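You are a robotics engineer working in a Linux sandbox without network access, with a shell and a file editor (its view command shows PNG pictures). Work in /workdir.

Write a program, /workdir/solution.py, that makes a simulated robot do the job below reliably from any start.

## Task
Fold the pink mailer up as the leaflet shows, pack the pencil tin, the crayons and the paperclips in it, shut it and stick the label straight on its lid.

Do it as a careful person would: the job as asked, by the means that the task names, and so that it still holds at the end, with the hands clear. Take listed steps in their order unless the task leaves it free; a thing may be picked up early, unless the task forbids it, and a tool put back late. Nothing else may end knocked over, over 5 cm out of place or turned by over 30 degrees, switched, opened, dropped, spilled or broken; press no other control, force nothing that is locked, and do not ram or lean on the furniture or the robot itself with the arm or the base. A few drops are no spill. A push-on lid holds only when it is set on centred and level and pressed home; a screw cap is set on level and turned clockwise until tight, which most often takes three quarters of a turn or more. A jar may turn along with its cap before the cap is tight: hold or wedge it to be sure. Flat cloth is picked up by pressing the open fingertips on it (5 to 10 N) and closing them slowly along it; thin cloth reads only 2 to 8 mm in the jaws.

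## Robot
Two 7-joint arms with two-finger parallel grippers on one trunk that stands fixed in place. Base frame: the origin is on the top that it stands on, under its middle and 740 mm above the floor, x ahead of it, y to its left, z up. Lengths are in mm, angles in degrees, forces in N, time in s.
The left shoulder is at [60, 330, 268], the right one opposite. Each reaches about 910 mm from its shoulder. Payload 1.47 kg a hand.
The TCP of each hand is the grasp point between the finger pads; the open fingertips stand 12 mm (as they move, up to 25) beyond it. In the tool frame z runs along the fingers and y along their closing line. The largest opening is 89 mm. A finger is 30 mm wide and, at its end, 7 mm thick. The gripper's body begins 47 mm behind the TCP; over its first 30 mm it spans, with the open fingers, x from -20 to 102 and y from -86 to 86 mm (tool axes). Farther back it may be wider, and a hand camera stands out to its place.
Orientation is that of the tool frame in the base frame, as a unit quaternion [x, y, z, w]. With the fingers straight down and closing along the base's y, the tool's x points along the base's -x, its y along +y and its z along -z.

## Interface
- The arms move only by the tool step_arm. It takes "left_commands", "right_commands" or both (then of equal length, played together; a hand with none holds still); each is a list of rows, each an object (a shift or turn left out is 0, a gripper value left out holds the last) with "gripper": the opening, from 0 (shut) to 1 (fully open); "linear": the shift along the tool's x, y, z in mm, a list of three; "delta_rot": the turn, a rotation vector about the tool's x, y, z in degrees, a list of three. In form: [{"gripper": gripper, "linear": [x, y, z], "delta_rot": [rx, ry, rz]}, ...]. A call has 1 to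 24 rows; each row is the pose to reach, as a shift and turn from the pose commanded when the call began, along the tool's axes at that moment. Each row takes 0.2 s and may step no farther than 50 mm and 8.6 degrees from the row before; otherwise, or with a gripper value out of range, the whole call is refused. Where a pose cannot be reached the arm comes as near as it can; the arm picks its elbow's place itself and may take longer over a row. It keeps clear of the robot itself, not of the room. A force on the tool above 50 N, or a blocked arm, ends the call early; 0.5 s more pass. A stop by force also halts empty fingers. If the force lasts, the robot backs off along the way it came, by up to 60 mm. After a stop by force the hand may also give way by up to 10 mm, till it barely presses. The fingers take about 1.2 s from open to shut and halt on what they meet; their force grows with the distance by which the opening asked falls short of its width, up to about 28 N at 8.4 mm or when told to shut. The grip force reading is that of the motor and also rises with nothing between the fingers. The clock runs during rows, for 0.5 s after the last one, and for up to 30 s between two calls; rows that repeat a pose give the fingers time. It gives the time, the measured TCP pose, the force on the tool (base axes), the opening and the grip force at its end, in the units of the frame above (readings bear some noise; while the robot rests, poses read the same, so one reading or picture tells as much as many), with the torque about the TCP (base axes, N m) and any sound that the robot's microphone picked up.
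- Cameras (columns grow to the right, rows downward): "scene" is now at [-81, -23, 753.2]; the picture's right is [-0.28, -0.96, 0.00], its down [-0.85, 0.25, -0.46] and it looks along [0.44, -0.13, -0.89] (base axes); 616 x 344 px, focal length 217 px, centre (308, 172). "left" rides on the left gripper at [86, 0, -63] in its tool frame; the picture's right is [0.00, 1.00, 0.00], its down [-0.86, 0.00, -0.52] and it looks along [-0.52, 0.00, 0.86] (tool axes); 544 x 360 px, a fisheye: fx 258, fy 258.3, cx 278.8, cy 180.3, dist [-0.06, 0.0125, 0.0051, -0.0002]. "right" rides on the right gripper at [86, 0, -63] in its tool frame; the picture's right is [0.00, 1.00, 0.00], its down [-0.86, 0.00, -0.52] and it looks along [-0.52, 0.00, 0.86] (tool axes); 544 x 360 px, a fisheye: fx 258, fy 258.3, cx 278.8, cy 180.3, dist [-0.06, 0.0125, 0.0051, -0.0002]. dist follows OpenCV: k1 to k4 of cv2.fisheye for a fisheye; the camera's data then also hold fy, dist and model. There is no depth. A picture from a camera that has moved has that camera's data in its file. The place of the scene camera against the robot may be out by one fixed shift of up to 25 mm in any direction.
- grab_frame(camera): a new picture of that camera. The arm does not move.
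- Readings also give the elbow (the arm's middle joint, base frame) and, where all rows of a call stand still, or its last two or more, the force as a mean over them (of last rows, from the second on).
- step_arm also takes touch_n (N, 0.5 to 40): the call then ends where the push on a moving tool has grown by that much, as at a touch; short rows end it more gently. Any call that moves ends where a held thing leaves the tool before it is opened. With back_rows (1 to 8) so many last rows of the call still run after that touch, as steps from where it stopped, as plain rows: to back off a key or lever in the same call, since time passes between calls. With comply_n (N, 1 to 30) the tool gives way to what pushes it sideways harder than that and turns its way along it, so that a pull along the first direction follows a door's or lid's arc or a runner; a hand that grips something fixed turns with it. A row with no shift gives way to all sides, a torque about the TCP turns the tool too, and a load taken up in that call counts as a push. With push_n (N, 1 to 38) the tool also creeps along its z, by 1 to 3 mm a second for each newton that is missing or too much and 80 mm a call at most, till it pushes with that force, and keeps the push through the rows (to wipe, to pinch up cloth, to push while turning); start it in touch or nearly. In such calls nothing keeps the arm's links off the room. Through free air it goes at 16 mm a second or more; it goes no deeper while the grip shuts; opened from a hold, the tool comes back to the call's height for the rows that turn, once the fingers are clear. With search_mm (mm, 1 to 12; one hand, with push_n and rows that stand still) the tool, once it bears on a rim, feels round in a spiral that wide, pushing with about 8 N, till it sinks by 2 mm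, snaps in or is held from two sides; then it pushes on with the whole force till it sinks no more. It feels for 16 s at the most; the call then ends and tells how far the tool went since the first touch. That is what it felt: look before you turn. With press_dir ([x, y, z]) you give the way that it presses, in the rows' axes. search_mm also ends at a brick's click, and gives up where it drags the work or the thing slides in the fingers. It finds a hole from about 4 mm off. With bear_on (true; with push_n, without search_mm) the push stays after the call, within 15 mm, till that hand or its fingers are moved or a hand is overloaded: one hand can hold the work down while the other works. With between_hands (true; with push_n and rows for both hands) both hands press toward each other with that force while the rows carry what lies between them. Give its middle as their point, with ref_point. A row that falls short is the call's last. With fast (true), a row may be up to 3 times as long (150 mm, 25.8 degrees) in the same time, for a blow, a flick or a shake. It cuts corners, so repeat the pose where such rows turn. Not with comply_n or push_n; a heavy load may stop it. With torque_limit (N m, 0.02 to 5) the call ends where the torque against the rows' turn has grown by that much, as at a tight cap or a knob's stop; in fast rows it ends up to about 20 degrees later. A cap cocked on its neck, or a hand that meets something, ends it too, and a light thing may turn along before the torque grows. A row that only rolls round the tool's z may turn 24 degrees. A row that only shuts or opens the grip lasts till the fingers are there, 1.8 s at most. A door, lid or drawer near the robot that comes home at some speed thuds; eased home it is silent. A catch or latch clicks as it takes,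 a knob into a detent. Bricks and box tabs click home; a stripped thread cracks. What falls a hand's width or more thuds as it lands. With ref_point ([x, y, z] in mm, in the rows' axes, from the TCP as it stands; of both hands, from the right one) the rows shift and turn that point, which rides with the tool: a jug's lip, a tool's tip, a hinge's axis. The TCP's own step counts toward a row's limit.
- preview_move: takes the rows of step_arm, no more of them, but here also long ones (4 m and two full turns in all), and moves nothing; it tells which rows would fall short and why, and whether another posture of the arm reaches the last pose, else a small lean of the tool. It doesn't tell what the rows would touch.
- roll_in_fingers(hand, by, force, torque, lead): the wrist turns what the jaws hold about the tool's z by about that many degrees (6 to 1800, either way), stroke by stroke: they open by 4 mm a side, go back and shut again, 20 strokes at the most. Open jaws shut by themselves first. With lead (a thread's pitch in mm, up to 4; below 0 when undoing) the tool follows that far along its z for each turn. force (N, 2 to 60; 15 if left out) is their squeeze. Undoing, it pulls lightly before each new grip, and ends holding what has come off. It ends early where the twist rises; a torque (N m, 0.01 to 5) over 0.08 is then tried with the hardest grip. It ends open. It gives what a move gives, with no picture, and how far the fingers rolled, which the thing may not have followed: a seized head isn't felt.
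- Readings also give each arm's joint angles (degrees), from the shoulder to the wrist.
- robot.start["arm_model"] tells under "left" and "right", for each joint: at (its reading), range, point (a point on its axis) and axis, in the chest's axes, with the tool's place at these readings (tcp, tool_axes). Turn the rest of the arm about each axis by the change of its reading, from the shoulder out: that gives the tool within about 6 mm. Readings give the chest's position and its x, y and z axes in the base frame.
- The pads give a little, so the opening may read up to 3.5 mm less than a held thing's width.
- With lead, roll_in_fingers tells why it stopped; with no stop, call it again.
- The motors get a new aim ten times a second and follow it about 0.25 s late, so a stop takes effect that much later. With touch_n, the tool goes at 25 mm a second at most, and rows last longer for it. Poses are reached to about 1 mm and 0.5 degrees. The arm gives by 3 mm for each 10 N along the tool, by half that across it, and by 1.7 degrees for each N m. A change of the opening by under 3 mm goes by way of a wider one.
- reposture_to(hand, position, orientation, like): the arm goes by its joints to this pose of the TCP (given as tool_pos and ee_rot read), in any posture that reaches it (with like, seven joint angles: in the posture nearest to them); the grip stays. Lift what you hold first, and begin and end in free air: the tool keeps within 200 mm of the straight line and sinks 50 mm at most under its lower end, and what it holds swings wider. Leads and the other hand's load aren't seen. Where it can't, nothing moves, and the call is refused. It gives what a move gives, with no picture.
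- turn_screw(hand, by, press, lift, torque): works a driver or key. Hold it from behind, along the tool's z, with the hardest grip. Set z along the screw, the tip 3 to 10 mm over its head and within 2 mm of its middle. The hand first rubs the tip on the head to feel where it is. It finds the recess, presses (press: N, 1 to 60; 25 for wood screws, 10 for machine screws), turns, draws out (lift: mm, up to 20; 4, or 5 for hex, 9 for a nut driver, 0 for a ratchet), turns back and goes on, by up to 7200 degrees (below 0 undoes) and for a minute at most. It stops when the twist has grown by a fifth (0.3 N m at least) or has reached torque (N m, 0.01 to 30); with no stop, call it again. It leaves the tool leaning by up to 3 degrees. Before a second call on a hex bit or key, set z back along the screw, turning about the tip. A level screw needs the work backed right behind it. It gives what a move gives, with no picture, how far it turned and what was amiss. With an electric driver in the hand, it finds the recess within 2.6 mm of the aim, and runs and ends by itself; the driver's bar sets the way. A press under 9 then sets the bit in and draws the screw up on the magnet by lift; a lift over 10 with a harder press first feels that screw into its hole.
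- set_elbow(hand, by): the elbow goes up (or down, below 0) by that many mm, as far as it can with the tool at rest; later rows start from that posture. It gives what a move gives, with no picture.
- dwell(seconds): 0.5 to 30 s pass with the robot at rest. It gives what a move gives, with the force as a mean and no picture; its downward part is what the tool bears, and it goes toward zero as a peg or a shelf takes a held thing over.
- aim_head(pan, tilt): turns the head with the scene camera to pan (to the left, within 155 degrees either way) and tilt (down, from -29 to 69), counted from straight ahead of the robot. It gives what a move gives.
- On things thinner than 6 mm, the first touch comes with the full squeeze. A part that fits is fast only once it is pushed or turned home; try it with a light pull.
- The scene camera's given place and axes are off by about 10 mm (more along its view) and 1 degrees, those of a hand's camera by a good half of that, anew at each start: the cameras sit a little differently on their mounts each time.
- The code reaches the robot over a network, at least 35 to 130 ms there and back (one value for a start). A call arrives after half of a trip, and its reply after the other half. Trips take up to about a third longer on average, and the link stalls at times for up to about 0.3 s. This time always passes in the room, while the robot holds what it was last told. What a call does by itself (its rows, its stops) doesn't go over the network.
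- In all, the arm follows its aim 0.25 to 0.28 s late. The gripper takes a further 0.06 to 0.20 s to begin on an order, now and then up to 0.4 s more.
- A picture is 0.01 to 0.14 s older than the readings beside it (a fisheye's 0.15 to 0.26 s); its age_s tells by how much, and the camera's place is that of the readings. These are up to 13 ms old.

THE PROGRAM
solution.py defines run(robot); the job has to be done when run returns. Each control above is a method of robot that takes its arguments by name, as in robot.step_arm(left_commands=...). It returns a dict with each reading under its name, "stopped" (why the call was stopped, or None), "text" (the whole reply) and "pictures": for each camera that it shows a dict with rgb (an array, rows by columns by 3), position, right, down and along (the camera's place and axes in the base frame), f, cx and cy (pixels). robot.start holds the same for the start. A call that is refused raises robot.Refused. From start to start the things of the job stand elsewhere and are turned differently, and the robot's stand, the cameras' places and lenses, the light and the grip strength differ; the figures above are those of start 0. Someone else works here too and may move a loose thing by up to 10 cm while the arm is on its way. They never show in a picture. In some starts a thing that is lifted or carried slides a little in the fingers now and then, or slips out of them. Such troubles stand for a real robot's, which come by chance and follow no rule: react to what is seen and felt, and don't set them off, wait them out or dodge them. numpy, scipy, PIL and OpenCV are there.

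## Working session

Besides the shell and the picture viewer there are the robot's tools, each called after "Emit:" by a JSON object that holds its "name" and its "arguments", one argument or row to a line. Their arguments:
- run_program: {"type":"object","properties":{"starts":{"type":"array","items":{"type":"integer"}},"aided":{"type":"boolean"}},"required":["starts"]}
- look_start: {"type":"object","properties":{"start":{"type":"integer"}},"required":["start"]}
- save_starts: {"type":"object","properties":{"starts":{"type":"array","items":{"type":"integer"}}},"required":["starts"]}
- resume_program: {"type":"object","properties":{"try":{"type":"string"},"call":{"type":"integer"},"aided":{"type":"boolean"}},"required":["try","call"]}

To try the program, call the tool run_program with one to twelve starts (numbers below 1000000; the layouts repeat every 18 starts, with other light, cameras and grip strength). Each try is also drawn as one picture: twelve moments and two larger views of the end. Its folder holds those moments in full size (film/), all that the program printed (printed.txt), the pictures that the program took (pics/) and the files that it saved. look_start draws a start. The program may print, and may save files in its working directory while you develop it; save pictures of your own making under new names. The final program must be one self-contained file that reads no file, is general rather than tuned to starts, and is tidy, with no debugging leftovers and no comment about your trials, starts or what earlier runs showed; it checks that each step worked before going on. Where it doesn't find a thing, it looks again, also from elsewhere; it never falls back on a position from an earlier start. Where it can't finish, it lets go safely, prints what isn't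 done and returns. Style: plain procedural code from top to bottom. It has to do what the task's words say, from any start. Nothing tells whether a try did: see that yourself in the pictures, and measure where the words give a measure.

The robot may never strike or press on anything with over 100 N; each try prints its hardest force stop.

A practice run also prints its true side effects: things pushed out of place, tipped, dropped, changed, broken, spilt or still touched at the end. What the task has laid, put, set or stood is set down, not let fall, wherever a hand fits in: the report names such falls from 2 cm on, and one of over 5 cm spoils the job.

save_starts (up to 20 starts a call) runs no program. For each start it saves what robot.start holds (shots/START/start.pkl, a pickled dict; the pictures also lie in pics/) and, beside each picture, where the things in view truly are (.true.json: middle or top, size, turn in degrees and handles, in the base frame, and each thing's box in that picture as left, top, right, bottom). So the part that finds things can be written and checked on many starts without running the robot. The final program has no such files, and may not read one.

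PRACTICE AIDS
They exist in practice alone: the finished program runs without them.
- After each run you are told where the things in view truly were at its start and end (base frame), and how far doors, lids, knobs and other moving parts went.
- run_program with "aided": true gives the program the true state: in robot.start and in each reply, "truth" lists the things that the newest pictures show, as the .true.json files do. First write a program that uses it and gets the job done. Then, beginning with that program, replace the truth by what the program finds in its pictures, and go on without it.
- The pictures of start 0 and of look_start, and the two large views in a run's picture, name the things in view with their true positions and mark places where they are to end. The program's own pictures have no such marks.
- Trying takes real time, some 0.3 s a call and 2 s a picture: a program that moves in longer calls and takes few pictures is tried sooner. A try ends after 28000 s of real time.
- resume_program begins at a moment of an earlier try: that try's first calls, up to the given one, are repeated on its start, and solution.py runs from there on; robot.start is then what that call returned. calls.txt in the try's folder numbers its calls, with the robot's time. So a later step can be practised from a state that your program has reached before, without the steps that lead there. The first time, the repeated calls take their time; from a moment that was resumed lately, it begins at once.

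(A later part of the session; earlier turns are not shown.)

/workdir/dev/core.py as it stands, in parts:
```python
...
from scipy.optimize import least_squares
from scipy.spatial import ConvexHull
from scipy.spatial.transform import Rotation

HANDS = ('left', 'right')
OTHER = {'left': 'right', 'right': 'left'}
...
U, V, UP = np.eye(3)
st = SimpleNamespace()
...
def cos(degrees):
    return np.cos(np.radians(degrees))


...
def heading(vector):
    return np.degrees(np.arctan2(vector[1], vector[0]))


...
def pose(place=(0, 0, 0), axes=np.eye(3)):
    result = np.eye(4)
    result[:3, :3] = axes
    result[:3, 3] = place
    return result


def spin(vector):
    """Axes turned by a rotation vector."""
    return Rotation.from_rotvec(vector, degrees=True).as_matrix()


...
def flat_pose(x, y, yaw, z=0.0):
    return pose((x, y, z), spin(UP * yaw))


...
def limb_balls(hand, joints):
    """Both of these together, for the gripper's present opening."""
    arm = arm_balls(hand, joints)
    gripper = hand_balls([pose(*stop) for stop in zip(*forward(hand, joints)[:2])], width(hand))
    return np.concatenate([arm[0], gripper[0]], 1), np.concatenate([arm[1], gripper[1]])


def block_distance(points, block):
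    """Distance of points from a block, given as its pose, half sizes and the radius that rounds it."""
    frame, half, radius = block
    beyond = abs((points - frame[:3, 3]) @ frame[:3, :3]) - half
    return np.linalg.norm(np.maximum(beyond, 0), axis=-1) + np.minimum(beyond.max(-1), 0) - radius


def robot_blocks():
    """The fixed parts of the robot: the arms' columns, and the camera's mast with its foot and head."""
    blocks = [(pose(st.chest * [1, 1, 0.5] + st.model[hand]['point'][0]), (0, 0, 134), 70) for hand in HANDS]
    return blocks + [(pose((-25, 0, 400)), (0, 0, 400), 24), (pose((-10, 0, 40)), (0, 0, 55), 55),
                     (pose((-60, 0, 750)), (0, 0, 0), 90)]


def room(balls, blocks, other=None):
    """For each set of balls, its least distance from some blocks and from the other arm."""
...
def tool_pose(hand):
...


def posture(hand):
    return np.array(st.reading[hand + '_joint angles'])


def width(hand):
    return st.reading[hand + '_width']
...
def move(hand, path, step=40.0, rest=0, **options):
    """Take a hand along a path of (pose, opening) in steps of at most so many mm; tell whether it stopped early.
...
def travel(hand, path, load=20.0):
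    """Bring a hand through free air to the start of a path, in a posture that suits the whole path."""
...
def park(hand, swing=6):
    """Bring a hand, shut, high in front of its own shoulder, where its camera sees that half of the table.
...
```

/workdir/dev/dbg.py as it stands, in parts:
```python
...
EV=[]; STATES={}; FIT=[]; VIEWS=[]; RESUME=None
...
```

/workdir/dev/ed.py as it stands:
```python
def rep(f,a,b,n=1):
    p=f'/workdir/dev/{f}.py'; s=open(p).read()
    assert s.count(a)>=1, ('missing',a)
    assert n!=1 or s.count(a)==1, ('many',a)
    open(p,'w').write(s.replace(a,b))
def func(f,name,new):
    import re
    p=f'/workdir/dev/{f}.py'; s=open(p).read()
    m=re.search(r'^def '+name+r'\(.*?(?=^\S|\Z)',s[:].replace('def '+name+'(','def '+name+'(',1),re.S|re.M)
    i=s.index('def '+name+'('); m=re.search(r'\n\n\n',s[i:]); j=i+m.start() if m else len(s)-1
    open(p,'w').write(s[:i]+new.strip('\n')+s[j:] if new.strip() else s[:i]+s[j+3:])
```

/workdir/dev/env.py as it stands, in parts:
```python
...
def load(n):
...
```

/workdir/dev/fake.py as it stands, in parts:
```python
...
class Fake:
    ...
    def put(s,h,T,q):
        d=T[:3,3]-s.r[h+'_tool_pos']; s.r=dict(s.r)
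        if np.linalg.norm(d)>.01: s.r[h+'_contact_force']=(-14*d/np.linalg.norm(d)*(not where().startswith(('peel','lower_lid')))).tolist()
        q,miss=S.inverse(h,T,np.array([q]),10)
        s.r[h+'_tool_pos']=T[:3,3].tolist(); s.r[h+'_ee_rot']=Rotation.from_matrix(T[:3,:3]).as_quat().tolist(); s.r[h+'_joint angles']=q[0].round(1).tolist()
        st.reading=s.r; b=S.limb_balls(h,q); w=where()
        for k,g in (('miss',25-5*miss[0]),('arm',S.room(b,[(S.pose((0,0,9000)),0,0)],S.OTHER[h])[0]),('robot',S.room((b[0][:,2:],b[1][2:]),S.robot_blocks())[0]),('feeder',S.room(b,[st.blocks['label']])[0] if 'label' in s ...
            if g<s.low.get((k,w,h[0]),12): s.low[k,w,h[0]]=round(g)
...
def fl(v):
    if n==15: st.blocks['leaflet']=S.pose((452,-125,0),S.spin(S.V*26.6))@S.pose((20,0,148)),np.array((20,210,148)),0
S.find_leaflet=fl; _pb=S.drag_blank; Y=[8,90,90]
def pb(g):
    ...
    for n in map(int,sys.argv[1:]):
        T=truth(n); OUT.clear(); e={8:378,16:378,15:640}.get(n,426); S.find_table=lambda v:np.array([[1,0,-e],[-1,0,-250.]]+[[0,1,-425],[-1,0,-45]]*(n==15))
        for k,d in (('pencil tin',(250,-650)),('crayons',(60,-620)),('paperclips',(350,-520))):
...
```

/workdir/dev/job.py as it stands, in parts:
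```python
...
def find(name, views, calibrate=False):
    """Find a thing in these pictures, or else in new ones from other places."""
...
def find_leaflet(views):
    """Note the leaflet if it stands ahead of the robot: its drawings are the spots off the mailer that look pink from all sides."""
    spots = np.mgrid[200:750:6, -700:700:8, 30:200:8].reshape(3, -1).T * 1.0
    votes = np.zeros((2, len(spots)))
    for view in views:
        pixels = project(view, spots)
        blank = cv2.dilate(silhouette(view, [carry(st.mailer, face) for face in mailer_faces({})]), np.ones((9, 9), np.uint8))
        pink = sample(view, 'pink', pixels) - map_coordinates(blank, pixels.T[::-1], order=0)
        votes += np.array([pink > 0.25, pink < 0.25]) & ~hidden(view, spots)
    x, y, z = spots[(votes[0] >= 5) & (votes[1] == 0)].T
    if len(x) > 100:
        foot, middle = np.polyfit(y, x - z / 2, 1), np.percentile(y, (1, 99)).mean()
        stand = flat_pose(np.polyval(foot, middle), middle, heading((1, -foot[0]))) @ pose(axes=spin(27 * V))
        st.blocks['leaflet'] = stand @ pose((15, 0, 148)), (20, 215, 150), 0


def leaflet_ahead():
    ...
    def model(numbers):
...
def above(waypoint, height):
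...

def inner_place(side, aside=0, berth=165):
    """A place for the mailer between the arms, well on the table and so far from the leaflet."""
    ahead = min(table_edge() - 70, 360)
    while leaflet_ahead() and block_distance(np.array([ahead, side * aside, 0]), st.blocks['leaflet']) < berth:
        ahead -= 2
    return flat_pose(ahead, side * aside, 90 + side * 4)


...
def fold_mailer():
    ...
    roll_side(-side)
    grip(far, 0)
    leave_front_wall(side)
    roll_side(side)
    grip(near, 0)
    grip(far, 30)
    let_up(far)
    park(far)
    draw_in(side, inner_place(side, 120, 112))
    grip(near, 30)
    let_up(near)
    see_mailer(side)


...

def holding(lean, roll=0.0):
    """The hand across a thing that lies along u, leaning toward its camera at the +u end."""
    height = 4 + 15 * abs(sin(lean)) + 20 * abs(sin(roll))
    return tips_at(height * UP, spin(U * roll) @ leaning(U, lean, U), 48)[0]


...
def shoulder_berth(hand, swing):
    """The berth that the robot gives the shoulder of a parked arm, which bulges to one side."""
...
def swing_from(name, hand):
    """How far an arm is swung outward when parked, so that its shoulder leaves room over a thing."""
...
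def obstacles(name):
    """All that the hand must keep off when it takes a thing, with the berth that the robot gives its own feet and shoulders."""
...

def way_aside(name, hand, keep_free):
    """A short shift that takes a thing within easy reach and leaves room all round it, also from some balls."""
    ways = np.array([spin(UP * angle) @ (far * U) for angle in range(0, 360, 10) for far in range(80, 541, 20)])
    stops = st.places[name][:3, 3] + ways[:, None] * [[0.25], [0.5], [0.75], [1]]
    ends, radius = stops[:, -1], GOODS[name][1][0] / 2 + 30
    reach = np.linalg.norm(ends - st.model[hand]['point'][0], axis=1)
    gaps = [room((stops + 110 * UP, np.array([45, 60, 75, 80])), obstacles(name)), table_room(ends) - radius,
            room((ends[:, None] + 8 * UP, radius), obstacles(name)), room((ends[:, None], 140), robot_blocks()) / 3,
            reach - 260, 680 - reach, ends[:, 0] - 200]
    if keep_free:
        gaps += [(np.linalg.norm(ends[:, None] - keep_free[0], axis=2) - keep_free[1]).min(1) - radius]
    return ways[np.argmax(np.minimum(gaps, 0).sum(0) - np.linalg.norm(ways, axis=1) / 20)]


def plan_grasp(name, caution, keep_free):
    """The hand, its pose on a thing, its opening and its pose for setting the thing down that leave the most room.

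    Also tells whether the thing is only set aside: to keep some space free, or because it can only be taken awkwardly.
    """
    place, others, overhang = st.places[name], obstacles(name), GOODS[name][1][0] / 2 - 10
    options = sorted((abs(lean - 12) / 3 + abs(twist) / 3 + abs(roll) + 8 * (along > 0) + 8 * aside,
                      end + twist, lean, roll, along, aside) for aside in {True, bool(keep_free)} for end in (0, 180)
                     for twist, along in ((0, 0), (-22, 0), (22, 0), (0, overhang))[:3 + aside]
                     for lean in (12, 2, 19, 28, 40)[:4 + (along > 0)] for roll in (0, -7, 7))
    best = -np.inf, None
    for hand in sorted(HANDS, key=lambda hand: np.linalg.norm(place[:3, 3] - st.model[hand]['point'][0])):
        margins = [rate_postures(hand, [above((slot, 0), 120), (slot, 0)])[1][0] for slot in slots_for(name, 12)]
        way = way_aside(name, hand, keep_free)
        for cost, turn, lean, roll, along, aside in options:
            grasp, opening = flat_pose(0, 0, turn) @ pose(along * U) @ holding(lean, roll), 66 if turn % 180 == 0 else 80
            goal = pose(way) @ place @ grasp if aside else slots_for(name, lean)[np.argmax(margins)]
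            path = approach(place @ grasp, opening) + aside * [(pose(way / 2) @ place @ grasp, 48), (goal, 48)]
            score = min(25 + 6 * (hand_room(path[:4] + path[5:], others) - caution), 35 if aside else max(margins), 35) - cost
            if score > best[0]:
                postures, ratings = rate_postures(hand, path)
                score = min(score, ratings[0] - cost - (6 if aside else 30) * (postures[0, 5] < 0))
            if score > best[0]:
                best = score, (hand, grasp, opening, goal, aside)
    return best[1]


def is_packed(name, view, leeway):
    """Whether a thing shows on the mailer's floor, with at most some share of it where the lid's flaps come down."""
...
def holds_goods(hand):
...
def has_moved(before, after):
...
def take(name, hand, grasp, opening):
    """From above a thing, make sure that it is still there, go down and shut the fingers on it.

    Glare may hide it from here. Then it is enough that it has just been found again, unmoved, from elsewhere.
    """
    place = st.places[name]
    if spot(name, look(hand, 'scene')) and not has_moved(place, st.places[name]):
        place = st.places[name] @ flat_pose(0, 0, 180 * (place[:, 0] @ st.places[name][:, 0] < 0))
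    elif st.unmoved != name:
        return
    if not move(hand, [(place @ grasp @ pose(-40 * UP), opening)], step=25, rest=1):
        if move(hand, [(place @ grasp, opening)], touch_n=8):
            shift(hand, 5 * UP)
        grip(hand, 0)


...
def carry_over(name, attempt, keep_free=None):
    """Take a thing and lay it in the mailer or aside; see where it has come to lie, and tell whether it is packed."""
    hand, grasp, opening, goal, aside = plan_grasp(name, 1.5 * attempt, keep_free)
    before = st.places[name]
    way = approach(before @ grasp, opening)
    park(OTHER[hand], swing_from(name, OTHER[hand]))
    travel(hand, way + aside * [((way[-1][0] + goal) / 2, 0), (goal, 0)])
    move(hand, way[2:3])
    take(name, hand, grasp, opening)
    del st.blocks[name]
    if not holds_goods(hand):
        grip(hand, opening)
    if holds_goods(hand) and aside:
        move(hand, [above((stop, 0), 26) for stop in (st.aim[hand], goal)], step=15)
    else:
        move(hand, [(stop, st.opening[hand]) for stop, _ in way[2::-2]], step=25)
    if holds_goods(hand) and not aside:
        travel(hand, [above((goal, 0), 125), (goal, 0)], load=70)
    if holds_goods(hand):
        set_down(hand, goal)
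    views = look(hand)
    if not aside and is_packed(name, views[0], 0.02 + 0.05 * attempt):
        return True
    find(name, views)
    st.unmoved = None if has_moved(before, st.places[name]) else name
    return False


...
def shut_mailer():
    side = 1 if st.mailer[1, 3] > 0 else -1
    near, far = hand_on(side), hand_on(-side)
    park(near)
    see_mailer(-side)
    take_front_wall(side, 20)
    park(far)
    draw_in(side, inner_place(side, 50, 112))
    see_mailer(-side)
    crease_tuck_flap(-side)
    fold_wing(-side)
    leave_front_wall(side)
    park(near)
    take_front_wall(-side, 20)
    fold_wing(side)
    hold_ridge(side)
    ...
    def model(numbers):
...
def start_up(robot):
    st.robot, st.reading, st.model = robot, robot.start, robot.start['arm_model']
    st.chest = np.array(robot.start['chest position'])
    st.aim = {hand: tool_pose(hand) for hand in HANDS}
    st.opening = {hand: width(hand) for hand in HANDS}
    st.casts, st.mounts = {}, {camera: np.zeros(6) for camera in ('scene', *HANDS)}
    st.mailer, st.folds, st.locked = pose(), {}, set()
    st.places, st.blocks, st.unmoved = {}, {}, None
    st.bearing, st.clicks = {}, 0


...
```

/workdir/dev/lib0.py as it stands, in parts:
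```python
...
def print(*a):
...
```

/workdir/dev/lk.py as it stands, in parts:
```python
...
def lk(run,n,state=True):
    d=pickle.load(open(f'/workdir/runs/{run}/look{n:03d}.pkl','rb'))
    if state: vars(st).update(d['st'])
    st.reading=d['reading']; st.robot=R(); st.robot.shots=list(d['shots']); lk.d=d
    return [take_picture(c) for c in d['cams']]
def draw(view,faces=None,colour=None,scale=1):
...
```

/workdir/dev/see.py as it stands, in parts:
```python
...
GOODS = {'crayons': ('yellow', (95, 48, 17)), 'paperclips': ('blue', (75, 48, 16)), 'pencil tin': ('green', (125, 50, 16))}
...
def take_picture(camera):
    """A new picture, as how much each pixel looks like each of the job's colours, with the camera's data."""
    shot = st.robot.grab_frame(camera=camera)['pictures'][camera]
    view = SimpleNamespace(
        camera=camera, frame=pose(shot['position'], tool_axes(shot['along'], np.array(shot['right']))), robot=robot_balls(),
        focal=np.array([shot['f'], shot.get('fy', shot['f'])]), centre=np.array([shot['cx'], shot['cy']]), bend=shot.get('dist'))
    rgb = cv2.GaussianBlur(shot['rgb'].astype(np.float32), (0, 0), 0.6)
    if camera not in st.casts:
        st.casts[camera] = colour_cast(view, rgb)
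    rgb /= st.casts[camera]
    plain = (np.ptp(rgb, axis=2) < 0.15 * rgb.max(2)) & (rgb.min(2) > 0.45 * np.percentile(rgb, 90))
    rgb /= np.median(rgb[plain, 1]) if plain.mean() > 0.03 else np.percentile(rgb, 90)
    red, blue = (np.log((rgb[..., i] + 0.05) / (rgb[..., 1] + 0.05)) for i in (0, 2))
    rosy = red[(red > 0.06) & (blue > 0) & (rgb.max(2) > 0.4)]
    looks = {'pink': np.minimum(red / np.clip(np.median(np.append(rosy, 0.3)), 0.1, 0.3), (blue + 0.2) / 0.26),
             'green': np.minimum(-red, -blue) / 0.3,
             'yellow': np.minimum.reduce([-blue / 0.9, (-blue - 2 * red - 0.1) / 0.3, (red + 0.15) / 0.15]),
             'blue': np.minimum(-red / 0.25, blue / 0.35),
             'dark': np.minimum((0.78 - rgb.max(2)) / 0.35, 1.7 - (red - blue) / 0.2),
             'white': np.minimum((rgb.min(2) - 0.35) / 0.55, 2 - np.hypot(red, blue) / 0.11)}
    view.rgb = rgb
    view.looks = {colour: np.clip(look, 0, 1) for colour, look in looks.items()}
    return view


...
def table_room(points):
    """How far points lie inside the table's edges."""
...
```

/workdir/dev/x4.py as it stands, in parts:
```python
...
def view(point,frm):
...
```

View /workdir/runs/071_start15/film.png

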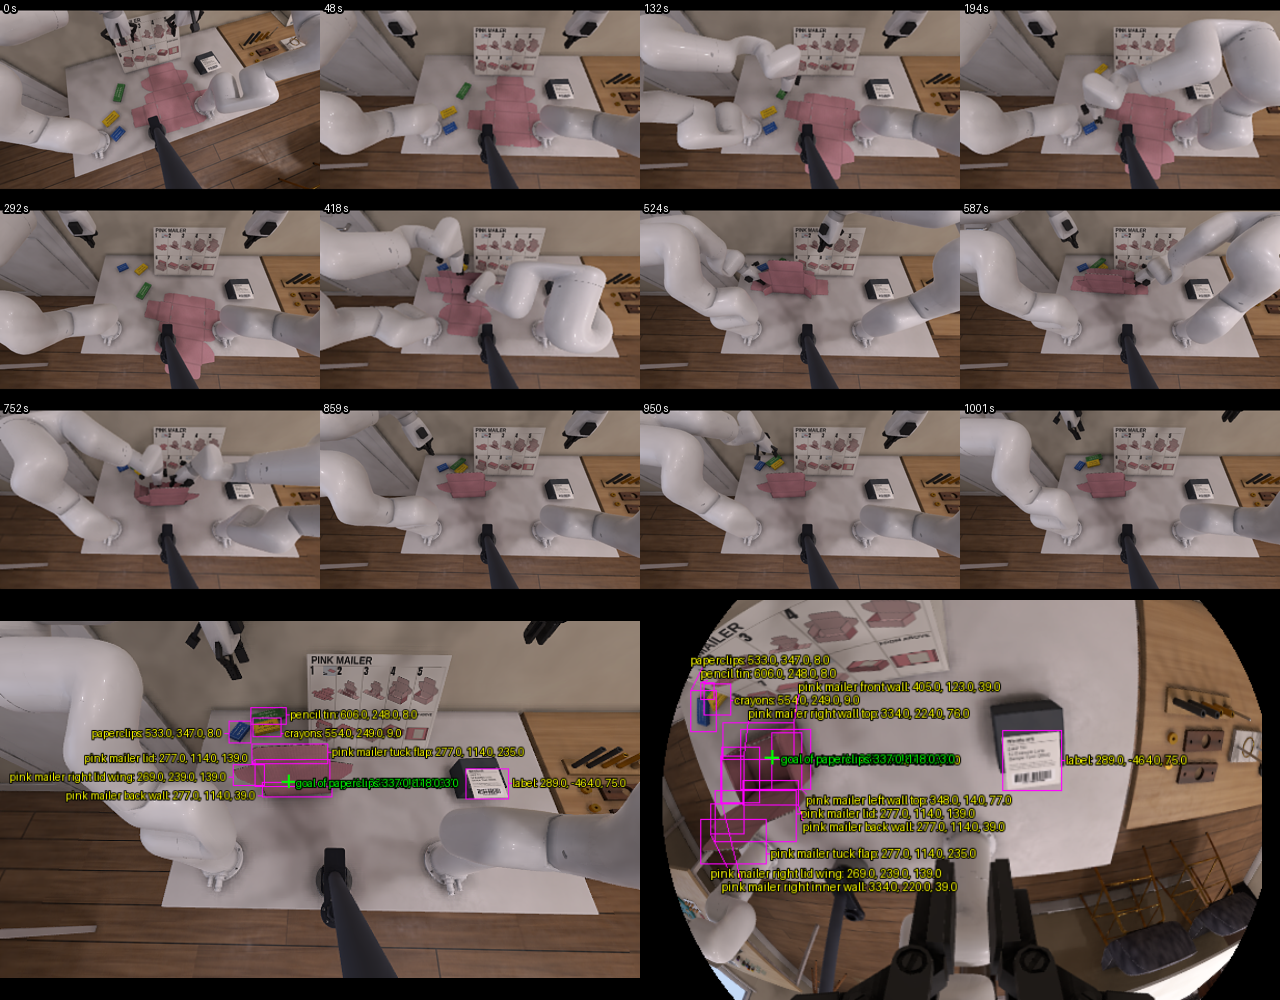

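```bash
cd /workdir && python - <<'E'
import pickle,sys; sys.path.insert(0,'dev')
from lk import *
for run,ns in (('071_start15',(90,91,100,104,187,188,566,568,570,573)),('071_start51',(91,100,104,194,195,542))):
  L=pickle.load(open(f'/workdir/runs/{run}/log.pkl','rb')); EV,ST=pickle.load(open(f'/workdir/runs/{run}/ev.pkl','rb'))
  for n,name,kw,r in L:
    if n in ns:
        vars(st).update(pickle.loads(ST[max(k for k in ST if k<=n)])); st.reading=r
        h=kw.get('hand') or [x for x in HANDS if x+'_commands' in kw][0]
        m,rad=limb_balls(h,posture(h)[None]); i=np.argmax(m[0][:,0]+rad)
        print(n,h,np.round(r[h+'_tool_pos']),'cam%.0f'%heading(tool_pose(h)[:,0]),'maxx',round(m[0][i,0]+rad[i]),'ball',i,'leaf',room((m,rad),[st.blocks['leaflet']]).round(),*( [(block_distance(m[0],shoulder_berth('left',6))-rad).round()[6:11],posture('left').round()] if n in(100,104) else []))
print([ (x,round(float(table_room((x,250))))) for x in (600,)])
E
grep -E "#(69[5-9]|7[0-9][0-9]) " runs/071_start51/out.txt | cut -c1-150
```

```text
90 right [542.  50. 355.] cam-28 maxx 653 ball 10 leaf [69.]
91 right [539. -34. 399.] cam-21 maxx 653 ball 10 leaf [112.]
100 right [111. 171. 138.] cam-57 maxx 193 ball 10 leaf [317.] [151.  98.  66.  41. 157.] [ -6. -27.  -0. 124.  -0.  83.   0.]
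104 right [109. 172. 134.] cam-57 maxx 191 ball 10 leaf [317.] [148.  95.  63.  39. 156.] [ -6. -27.  -0. 124.  -0.  83.   0.]
187 left [540. 193.  48.] cam-29 maxx 652 ball 10 leaf [42.]
188 left [542. 197.  46.] cam-31 maxx 652 ball 10 leaf [47.]
566 left [563. 270. 139.] cam99 maxx 647 ball 12 leaf [159.]
568 left [564. 274. 204.] cam92 maxx 648 ball 12 leaf [170.]
570 left [568. 276. 336.] cam90 maxx 647 ball 12 leaf [185.]
573 left [562. 276. 153.] cam88 maxx 647 ball 12 leaf [163.]
91 right [542.  23. 364.] cam-27 maxx 653 ball 10 leaf [76.]
100 right [109. 170. 137.] cam-58 maxx 190 ball 10 leaf [319.] [152.  98.  66.  42. 158.] [ -6. -27.  -0. 124.   0.  83.   0.]
104 right [109. 172. 136.] cam-58 maxx 189 ball 10 leaf [319.] [150.  96.  65.  40. 157.] [ -6. -27.  -0. 124.   0.  83.   0.]
194 left [544. 284.  49.] cam-34 maxx 653 ball 10 leaf [128.]
195 left [543. 282.  47.] cam-33 maxx 652 ball 10 leaf [130.]
542 right [ 572. -385.  354.] cam-56 maxx 654 ball 10 leaf [64.]
[(600, 146)]
#704 1228s peel_label  at[-505.  109.  181.] yaw-177 tilt45 d(1,3,0.2)  
  #705 REFUSED reposture_to it found no way there; nothing moved [ 244. -525.  428.] [-115.  -30.   12.  130. -122.  -92.  -19.]
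  #706 EXTRA {'right hand out of reach, approached as far as the arm can': "row 3 (row 3: the arm would meet the robot's body; short by 16.0 mm and 1.
  #709 REFUSED reposture_to it found no way there; nothing moved [314.  24. 436.] [ 30. -35.  34. 129. -33.  54. -18.]
#716 1247s see_label 1 q0.76 [-0.5 10.4  4.4] d(1,2,0.2)  
#765 1324s see_mailer 1 q0.95 <> d(-1,3,-0.1)  
#769 1327s see_label 1 q1.00 [ 1.9  4.  -0.1] d(-1,3,-0.1)  
#769 1327s stick_label  at[10. -2. 76.] yaw180 tilt2 d(-1,3,-0.1)  
```

```bash
cd /workdir && python - <<'E'
import pickle,sys; sys.path.insert(0,'dev')
from lk import *
for run,ns in (('071_start51',range(98,126)),):
  L=pickle.load(open(f'/workdir/runs/{run}/log.pkl','rb')); EV,ST=pickle.load(open(f'/workdir/runs/{run}/ev.pkl','rb'))
  for n,name,kw,r in L:
    if n in ns and name in('step_arm','reposture_to'):
        vars(st).update(pickle.loads(ST[max(k for k in ST if k<=n)])); st.reading=r
        h=kw.get('hand') or [x for x in HANDS if x+'_commands' in kw][0]
        print(n,h[0],np.round(r[h+'_tool_pos']),tool_pose(h)[:3,2].round(2),posture(h).round(),round(width(h)),posture('left').round()[:2],[v[:110] for k,v in r.items() if 'reach' in k])
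E
grep -h "other arm" runs/06[2-9]*/out.txt runs/07*/out.txt | wc -l; grep -l "other arm" runs/06[2-9]*/out.txt runs/07*/out.txt; python dev/lg.py 071_start51 686 712 j | cut -c1-130
```

```text
98 r [ 398. -366.  340.] [ 0.  0. -1.] [ -6. -27.  -0. 124.   0.  83.   0.] 66 [ -6. -27.] []
99 r [220. 172. 137.] [-0.11  0.17 -0.98] [ 66.  12.   4. 120.  13.  41. 118.] 66 [ -6. -27.] []
100 r [109. 170. 137.] [-0.11  0.18 -0.98] [ 73.   8.   9. 127.  11.  37. 132.] 66 [ -6. -27.] ['row 4 (row 4: the arm would meet the other arm; short by 10.0 mm and 0.0 degrees)']
104 r [109. 172. 136.] [-0.11  0.18 -0.98] [ 73.   8.   9. 127.  11.  37. 132.] 66 [ -6. -27.] ['row 1 (row 1: the arm would meet the other arm; short by 21.0 mm and 0.0 degrees)']
105 r [109. 172. 136.] [-0.11  0.17 -0.98] [ 73.   8.   9. 127.  11.  37. 132.] 66 [ -6. -27.] []
106 r [109. 172. 136.] [-0.11  0.17 -0.98] [ 73.   8.   9. 127.  11.  37. 132.] 66 [ -6. -27.] ['row 1 (row 1: the arm would meet the other arm; short by 10.0 mm and 0.0 degrees)']
109 r [109. 172. 136.] [-0.11  0.17 -0.98] [ 73.   8.   9. 127.  11.  37. 132.] 0 [ -6. -27.] []
110 r [ 398. -366.  340.] [-0.  0. -1.] [ -6. -27.  -0. 124.  -0.  83.   0.] 0 [ -6. -27.] []
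115 r [ 398. -366.  340.] [-0.  0. -1.] [ -6. -27.  -0. 124.  -0.  83.   0.] 66 [ -6. -27.] []
116 r [220. 178. 134.] [-0.17  0.28 -0.95] [ 71.  12.  -3. 122.  26.  37. 108.] 66 [ -6. -27.] []
117 r [ 94. 178. 134.] [-0.16  0.28 -0.95] [ 80.   7.   4. 131.  23.  29. 124.] 66 [ -6. -27.] []
121 r [ 81. 200.  67.] [-0.17  0.28 -0.95] [ 84.  18.   3. 128.  28.  20. 120.] 66 [ -6. -27.] []
122 r [ 74. 212.  29.] [-0.17  0.28 -0.95] [ 83.  26.   5. 125.  31.  16. 118.] 66 [ -6. -27.] []
123 r [ 74. 212.  29.] [-0.17  0.28 -0.95] [ 83.  26.   5. 125.  31.  16. 118.] 48 [ -6. -27.] []
124 r [228.  80.  57.] [-0.17  0.28 -0.95] [ 63.   9.   2. 141.  40.  24.  88.] 48 [ -6. -27.] []
125 r [228.  80.  57.] [-0.17  0.28 -0.95] [ 63.   9.   2. 141.  40.  24.  88.] 48 [ -6. -27.] []
59
runs/062_start42/out.txt
runs/062_start53/out.txt
runs/070_start15/out.txt
runs/071_start15/out.txt
runs/071_start21/out.txt
runs/071_start51/out.txt
689 repo 1204 R tip[-417.9,-15.8,315.7] w0 F[-0.4,-0.4,-0.4] [-4,-27,-2,124,-1,83,1]    
690 repo 1206 R tip[-570.1,12.5,199.5] w0 F[0.7,0.9,1.0] [-26,5,-5,110,1,89,0]    
691 dwel 1207     
693 step 1209 R tip[-569.4,12.1,199.7] w34 F[0.1,0.2,-0.2] [-26,5,-5,111,0,89,0]    
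694 repo 1212 R tip[-859.0,262.9,209.3] w34 F[-0.1,-0.2,-0.3] [-91,-7,17,132,-22,36,-83]    
695 repo 1214 R tip[-823.6,317.4,61.5] w34 F[0.5,-0.6,1.0] [-121,11,19,144,-79,-10,-83]    
696 repo 1216 R tip[-538.3,192.3,121.0] w34 F[0.5,0.3,-0.7] [-149,28,21,157,-134,-56,-86]    
697 step 1218 R tip[-541.9,132.7,81.3] w34 F[-0.4,-0.5,-0.1] [-148,42,26,160,-123,-41,-96]    
698 step 1220 R tip[-541.9,132.9,81.2] w0 F[-0.1,0.2,-0.0] [-148,42,26,160,-123,-41,-96]    
699 step 1221 R tip[-541.1,133.0,82.7] w0 F[-1.5,-0.0,0.2] [-152,42,27,162,-123,-39,-103]    
700 step 1223 R tip[-541.1,132.7,85.4] w0 F[-2.2,2.2,0.3] [-152,41,28,163,-122,-40,-103]    
701 step 1224 R tip[-540.3,132.1,84.0] w0 F[-1.6,-0.7,0.4] [-156,43,28,164,-122,-37,-110]    
702 step 1226 R tip[-540.3,132.2,87.1] w0 F[0.1,-0.3,-0.0] [-156,42,28,165,-122,-38,-110]    
703 step 1227 R tip[-539.3,132.9,99.9] w0 F[-0.8,-0.3,-0.4] [-156,38,30,166,-122,-41,-108]    
704 step 1228 R tip[-538.9,129.7,204.6] w0 F[-0.1,-1.2,-0.4] [-154,-20,48,165,-115,-80,-68]    
706 step 1230 R tip[-554.6,132.5,231.1] w0 F[-0.1,0.0,-0.8] [-166,-33,58,161,-112,-94,-66]    
707 repo 1232 R tip[-591.5,136.1,440.0] w0 F[-0.4,-0.3,-0.9] [-112,-27,11,122,-123,-90,-13]    
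708 repo 1235 R tip[-377.7,-215.3,561.7] w0 F[0.0,1.2,0.0] [-39,-31,21,126,-75,-18,-19]    
710 step 1239 R tip[-23.7,14.9,421.3] w0 F[0.3,0.6,0.3] [22,-39,39,129,-26,51,-23]    
711 repo 1241 R tip[-22.9,14.4,201.0] w0 F[-0.3,-0.1,0.0] [9,-30,59,149,-52,30,18]    
712 step 1244 R tip[-22.8,14.9,151.8] w0 F[-1.0,-0.6,0.6] [-5,-27,73,150,-61,27,31]    
```

```bash
cd /workdir && python - <<'E'
import sys; sys.path.insert(0,'dev')
from ed import *
rep('job','''        stand = flat_pose(np.polyval(foot, middle), middle, heading((1, -foot[0]))) @ pose(axes=spin(27 * V))
        st.blocks['leaflet'] = stand @ pose((15, 0, 148)), (20, 215, 150), 0
''','''        stand = flat_pose(np.polyval(foot, middle), middle, heading((1, -foot[0])))
        st.blocks['leaflet'] = stand @ pose(axes=spin(27 * V)) @ pose((15, 0, 148)), (20, 215, 150), 0
        st.blocks['wall behind it'] = stand @ pose(690 * U), (500, 2000, 2000), 0
''')
func('job','way_aside','''
def way_aside(name, hand, keep_free):
    """A shift that takes a thing within easy reach and leaves room all round it, also from some balls; and the room that it lacks.

    Up to SHORT_WAY, the thing goes straight and low.
    """
    ways = np.array([spin(UP * angle) @ (far * U) for angle in range(0, 360, 5) for far in range(90, 900, 20)])
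    lengths, stops = np.linalg.norm(ways, axis=1), st.places[name][:3, 3] + ways[:, None] * [[0.25], [0.5], [0.75], [1]]
    ends, radius, others = stops[:, -1], GOODS[name][1][0] / 2 + 30, obstacles(name)
    reach = np.linalg.norm(ends - st.model[hand]['point'][0], axis=1)
    gaps = [room((stops[:, :3] + 110 * UP, np.array([45, 60, 75])), others) * (lengths < SHORT_WAY),
            room((ends[:, None] + [8 * UP, 150 * UP], np.array([radius, 120])), others), table_room(ends) - radius,
            room((ends[:, None], 140), robot_blocks()) / 3, reach - 260, 680 - reach, ends[:, 0] - 200]
    if keep_free:
        gaps += [(cdist(ends, keep_free[0][0]) - keep_free[1]).min(1) - radius]
    lacks = -np.minimum(gaps, 0).sum(0)
    best = np.argmin(lacks + np.minimum(lengths, 500) / 20)
    return ways[best], lacks[best]
''')
rep('core',"from scipy.spatial import ConvexHull\n","from scipy.spatial import ConvexHull\nfrom scipy.spatial.distance import cdist\n")
rep('job',"""packing

def holding(""","""packing

SHORT_WAY = 400


def holding(""")
rep('job',"        way = way_aside(name, hand, keep_free)\n","        way, lack = way_aside(name, hand, keep_free)\n")
rep('job',"""            score = min(25 + 6 * (hand_room""","""            cost += aside * lack / 2 + 12 * sum(along_fingers @ path[0][0][:, 2] > cos(3) for along_fingers in st.tried)
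            score = min(25 + 6 * (hand_room""")
rep('job',"    elif st.unmoved != name:\n","    elif not st.tried:\n")
rep('job',"""    if holds_goods(hand) and aside:
        move(hand, [above((stop, 0), 26)""","""    if holds_goods(hand) and low:
        move(hand, [above((stop, 0), 26)""")
rep('job',"    if holds_goods(hand) and not aside:\n","    if holds_goods(hand) and not low:\n")
rep('job',"""    park(OTHER[hand], swing_from(name, OTHER[hand]))
    travel(hand, way + aside * [""","""    low = bool(aside and np.linalg.norm((goal - way[-1][0])[:3, 3]) < SHORT_WAY)
    park(OTHER[hand], swing_from(name, OTHER[hand]))
    travel(hand, way + low * [""")
rep('job',"""    if not aside and is_packed(name, views[0], 0.02 + 0.05 * attempt):
        return True
    find(name, views)
    st.unmoved = None if has_moved(before, st.places[name]) else name
    return False""","""    packed = not aside and is_packed(name, views[0], 0.02 + 0.05 * attempt)
    if not packed:
        find(name, views)
    st.tried = [] if packed or has_moved(before, st.places[name]) else st.tried + [way[0][0][:, 2]]
    return packed""")
rep('job',"st.places, st.blocks, st.unmoved = {}, {}, None","st.places, st.blocks, st.tried = {}, {}, []")
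rep('job',"""    Also tells whether the thing is only set aside: to keep some space free, or because it can only be taken awkwardly.
""","""    Also tells whether the thing is only set aside: to keep some space free, or because it can only be taken awkwardly.
    Directions of the fingers that have already been tried in vain count for less.
""")
s=open('dev/fake.py').read()
s=s.replace("np.array((20,210,148)),0\n","np.array((20,210,148)),0; st.blocks['wall']=S.pose((452+690,0,0)),np.array((500,2000,2000)),0\n").replace("15:640","15:740").replace("[[0,1,-425],[-1,0,-45]]","[[0,1,-425],[-1,0,-45],[0,-1,-675]]")
s=s.replace("('feeder',","('wall',S.room(b,[st.blocks['wall'],st.blocks['leaflet']])[0] if 'wall' in st.blocks else 99),('feeder',")
open('dev/fake.py','w').write(s)
E
./b core see job dbg && ./f 15 9 7 16
```

```text
02:11:11
7 choose_workplace 1 396,115,90 gap11 fold_ears_at:1312R=8 fold_ears_at:1312L=22f cra:rlean12cam-23 pap:rlean28cam109 pen:llean14cam81 ASIDEpenl[ 210. -168.] pen:llean12cam80  | | end 753
9 choose_workplace 1 396,100,95 gap-8 cra:rlean12cam-81 ASIDEcrar[ 332. -313.] fold_ears_at:1312R=14 fold_ears_at:1312L=8f cra:llean12cam99 pap:llean2cam-57 pen:llean7cam119  | arm@hold_down<break_long_creases:1244R=8 miss@leave_front_wall:1013L=-699 miss@leave_front_wall:1014L=-694 miss@hold_down<hold_flap:979L=-640 | end 751
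15 choose_workplace 1 360,115,85 gap-8 cra:rlean12cam-62 ASIDEcrar[ 467. -581.] pap:rlean19cam-59 ASIDEpapr[ 464. -468.] pen:llean2cam153 ASIDEpenl[526. 207.] choose_workplace 1 360,115,85 gap24 crease_back_wall:1284R=15 fold_ears_at:1312R=-7f fold_ears_at:1312L=24f hold_down<hold_flap:979L=21f reach_flap<raise_side:1331L=19f cra:rlean12cam-62 pap:rlean12cam121 pen:rlean12cam153 fold_wing:1654R=2  peel_label:1783R=17f | wall@turn_blank:1155L=11 wall@raise_back_wall:1270R=1 wall@raise_back_wall:1271R=1 robot@crease_back_wall:1284R=5 robot@crease_back_wall:1285R=0 wall@see_mailer<fold_ears_at:1314L=7 wall@fold_ears_at:1312R=7 wall@push_in_ear:1302R=-19 wall@push_in_ear:1303R=9 feeder@take:1566R=7 wall@crease_tuck_flap:1637R=4 wall@crease_tuck_flap:1638R=4 wall@crease_tuck_flap:1640R=-14 wall@fold_wing:1654R=-14 wall@fold_wing:1656R=-13 wall@fold_wing:1657R=-13 robot@peel_label:1783R=3 robot@peel_label:1784R=5 robot@lay_label:1836R=10 robot@lay_label:1837R=10 robot@park<lay_label:1838R=10 | end 967
16 choose_workplace -1 348,-145,95 gap-8 pap:rlean12cam-11 ASIDEpapr[ 313. -517.] reach_flap<raise_front_wall:1216R=17 crease_back_wall:1284L=6 fold_ears_at:1312L=11 fold_ears_at:1312R=11 cra:rlean12cam-30 pap:rlean12cam-11 pen:rlean12cam-9 fold_wing:1654R=12  | robot@raise_back_wall:1269L=11 robot@crease_back_wall:1284L=-5 robot@crease_back_wall:1285L=-9 | end 727
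```

```bash
cd /workdir && python - <<'E'
import pickle,numpy as np
for run in ('071_start51','071_start15'):
  L=pickle.load(open(f'/workdir/runs/{run}/log.pkl','rb')); EV,ST=pickle.load(open(f'/workdir/runs/{run}/ev.pkl','rb')); last=None
  for n,name,kw,r in L:
    for t in r.get('truth',[]):
        if t['name']=='leaflet':
            k=(t['centre'],t['yaw'],t['tilt'])
            if k!=last: e=[e for e in EV if e['n']>=n][0]; print(run,n,k,e['tag'],e['mailer'][:2,3].round())
            last=k
E
grep -E "^#(2[2-9][0-9]|3[0-9][0-9]|4[0-8][0-9]) " runs/071_start15/out.txt | grep -vE "overbend|feel|right_lid" | cut -c1-110
```

```text
071_start51 1 ([549.0, -125.0, 133.0], -91.0, 0) spot maile ok q0.96 [ 111. -153.]
071_start51 320 ([550.0, -125.0, 133.0], -91.0, 0) see_mailer -1 q0.71 <b81> [367. 117.]
071_start51 364 ([552.0, -125.0, 133.0], -91.0, 0) overbend right [288.   2.]
071_start15 1 ([549.0, -125.0, 133.0], -91.0, 0) spot maile ok q0.96 [ 111. -150.]
071_start15 279 ([550.0, -125.0, 133.0], -91.0, 0) see_mailer -1 q0.89 <b69> [370. 117.]
071_start15 297 ([551.0, -125.0, 133.0], -91.0, 0) see_mailer -1 q0.83 <b99> [372. 117.]
#222 371s spot maile ok q0.93 d(-1,0,0.3)  R[-2.0,0.8,30.9]
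#234 391s prise left ok d(-1,1,0.4) F20 R[-2.6,2.8,31.9]
#238 400s raise_front_wall 1 d(1,1,-0.0) F89 L[0.6,0.1,4.7]
#240 408s move_to_workplace 1 d(0,0,0.4)  L[-1.7,1.6,7.7]
#272 466s see_mailer -1 q0.88 <b29> d(-1,2,-0.2) F80 -fe-1 +fe-1 L[-2.5,0.7,31.0]
#283 487s see_mailer -1 q0.89 <b69> d(-1,2,-0.2) B68 L[-0.2,0.8,30.4]
#301 524s see_mailer -1 q0.83 <b99> d(-1,1,0.1) F77 B99 -be-70 +be-38 L[0.5,0.1,29.9]
#315 552s see_mailer -1 q0.83 <b81> d(-0,2,0.1) -be92 L[0.9,-0.2,29.5]
#315 552s fold_ears_at -1 d(-0,2,0.1)  L[0.9,-0.2,29.5]
#333 587s see_mailer 1 q0.81 <b79> d(0,1,0.2) +be88 R[-2.1,1.9,29.6]
#333 587s fold_ears_at 1 d(0,1,0.2)  R[-2.1,1.9,29.6]
#336 595s take_front_wall 1 d(0,1,0.0) F89 L[0.1,2.4,0.4] R[-1.8,1.8,29.9]
#349 610s see_mailer 1 q0.91 <> d(-1,2,0.2) F80 
#363 636s see_mailer -1 q0.76 <b82> d(-1,1,0.2) -fe87 L[1.1,-0.5,31.3]
#363 636s fold_ears_at -1 d(-1,1,0.2)  L[1.1,-0.5,31.3]
#379 666s see_mailer 1 q0.77 <b79> d(-0,-0,0.3) +fe87 R[-0.8,1.6,29.2]
#379 666s fold_ears_at 1 d(-0,-0,0.3)  R[-0.8,1.6,29.2]
#393 692s prise left ok d(-0,-0,0.3) +t6 +i12 R[-1.5,-0.6,28.9]
#404 712s see_mailer 1 q0.76 <+o39> d(-0,1,0.6) +t18 +i17 R[-1.1,1.0,28.8]
#404 712s raise_side 1 d(-0,1,0.6)  R[-1.1,1.0,28.8]
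#407 720s take_front_wall 1 d(-0,0,0.5) F89 +o41 L[0.1,2.7,1.1] R[-0.6,1.0,28.7]
#424 747s prise right ok d(1,-1,-0.1) -t7 -i11 
#434 764s see_mailer -1 q0.81 <-o40> d(0,2,0.1) -t22 -i14 
#434 764s raise_side -1 d(0,2,0.1)  
#451 800s roll_side -1 d(0,3,-0.1) -fe90 -be90 -o90 -t81 -i99 
#471 840s roll_side 1 d(0,3,0.2) +fe90 +o90 +t93 +i86 
#487 859s see_mailer 1 q0.93 <> d(-2,2,0.4)  
#487 859s plan_grasp crayo left lean14 80 d(-2,2,0.4)  
```

```bash
cd /workdir && python - <<'E'
import sys; sys.path.insert(0,'dev')
from ed import *
rep('job',"aside=0, berth=165","aside=0, berth=176")
rep('job',"inner_place(side, 120, 112)","inner_place(side, 120, 130)")
rep('job',"inner_place(side, 50, 112)","inner_place(side, 50, 130)")
rep('see',"    view.rgb = rgb\n","")
rep('lk',"    return [take_picture(c) for c in d['cams']]","    vs=[take_picture(c) for c in d['cams']]\n    for v,s in zip(vs,d['shots']): v.rgb=s['rgb']/200\n    return vs")
E
./b core see job dbg && ./f 15 | cut -d'|' -f2-
```

```text
02:12:59
 wall@turn_blank:1154L=11 wall@raise_back_wall:1269R=1 wall@raise_back_wall:1270R=1 robot@crease_back_wall:1283R=5 robot@crease_back_wall:1284R=0 wall@see_mailer<fold_ears_at:1313L=7 wall@push_in_ear:1301R=-10 feeder@take:1565R=7 wall@crease_tuck_flap:1639R=1 wall@fold_wing:1653R=1 wall@fold_wing:1655R=2 wall@fold_wing:1656R=2 robot@peel_label:1782R=3 robot@peel_label:1783R=5 robot@lay_label:1835R=-6 robot@lay_label:1836R=-6 robot@park<lay_label:1837R=-6 | end 969
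```

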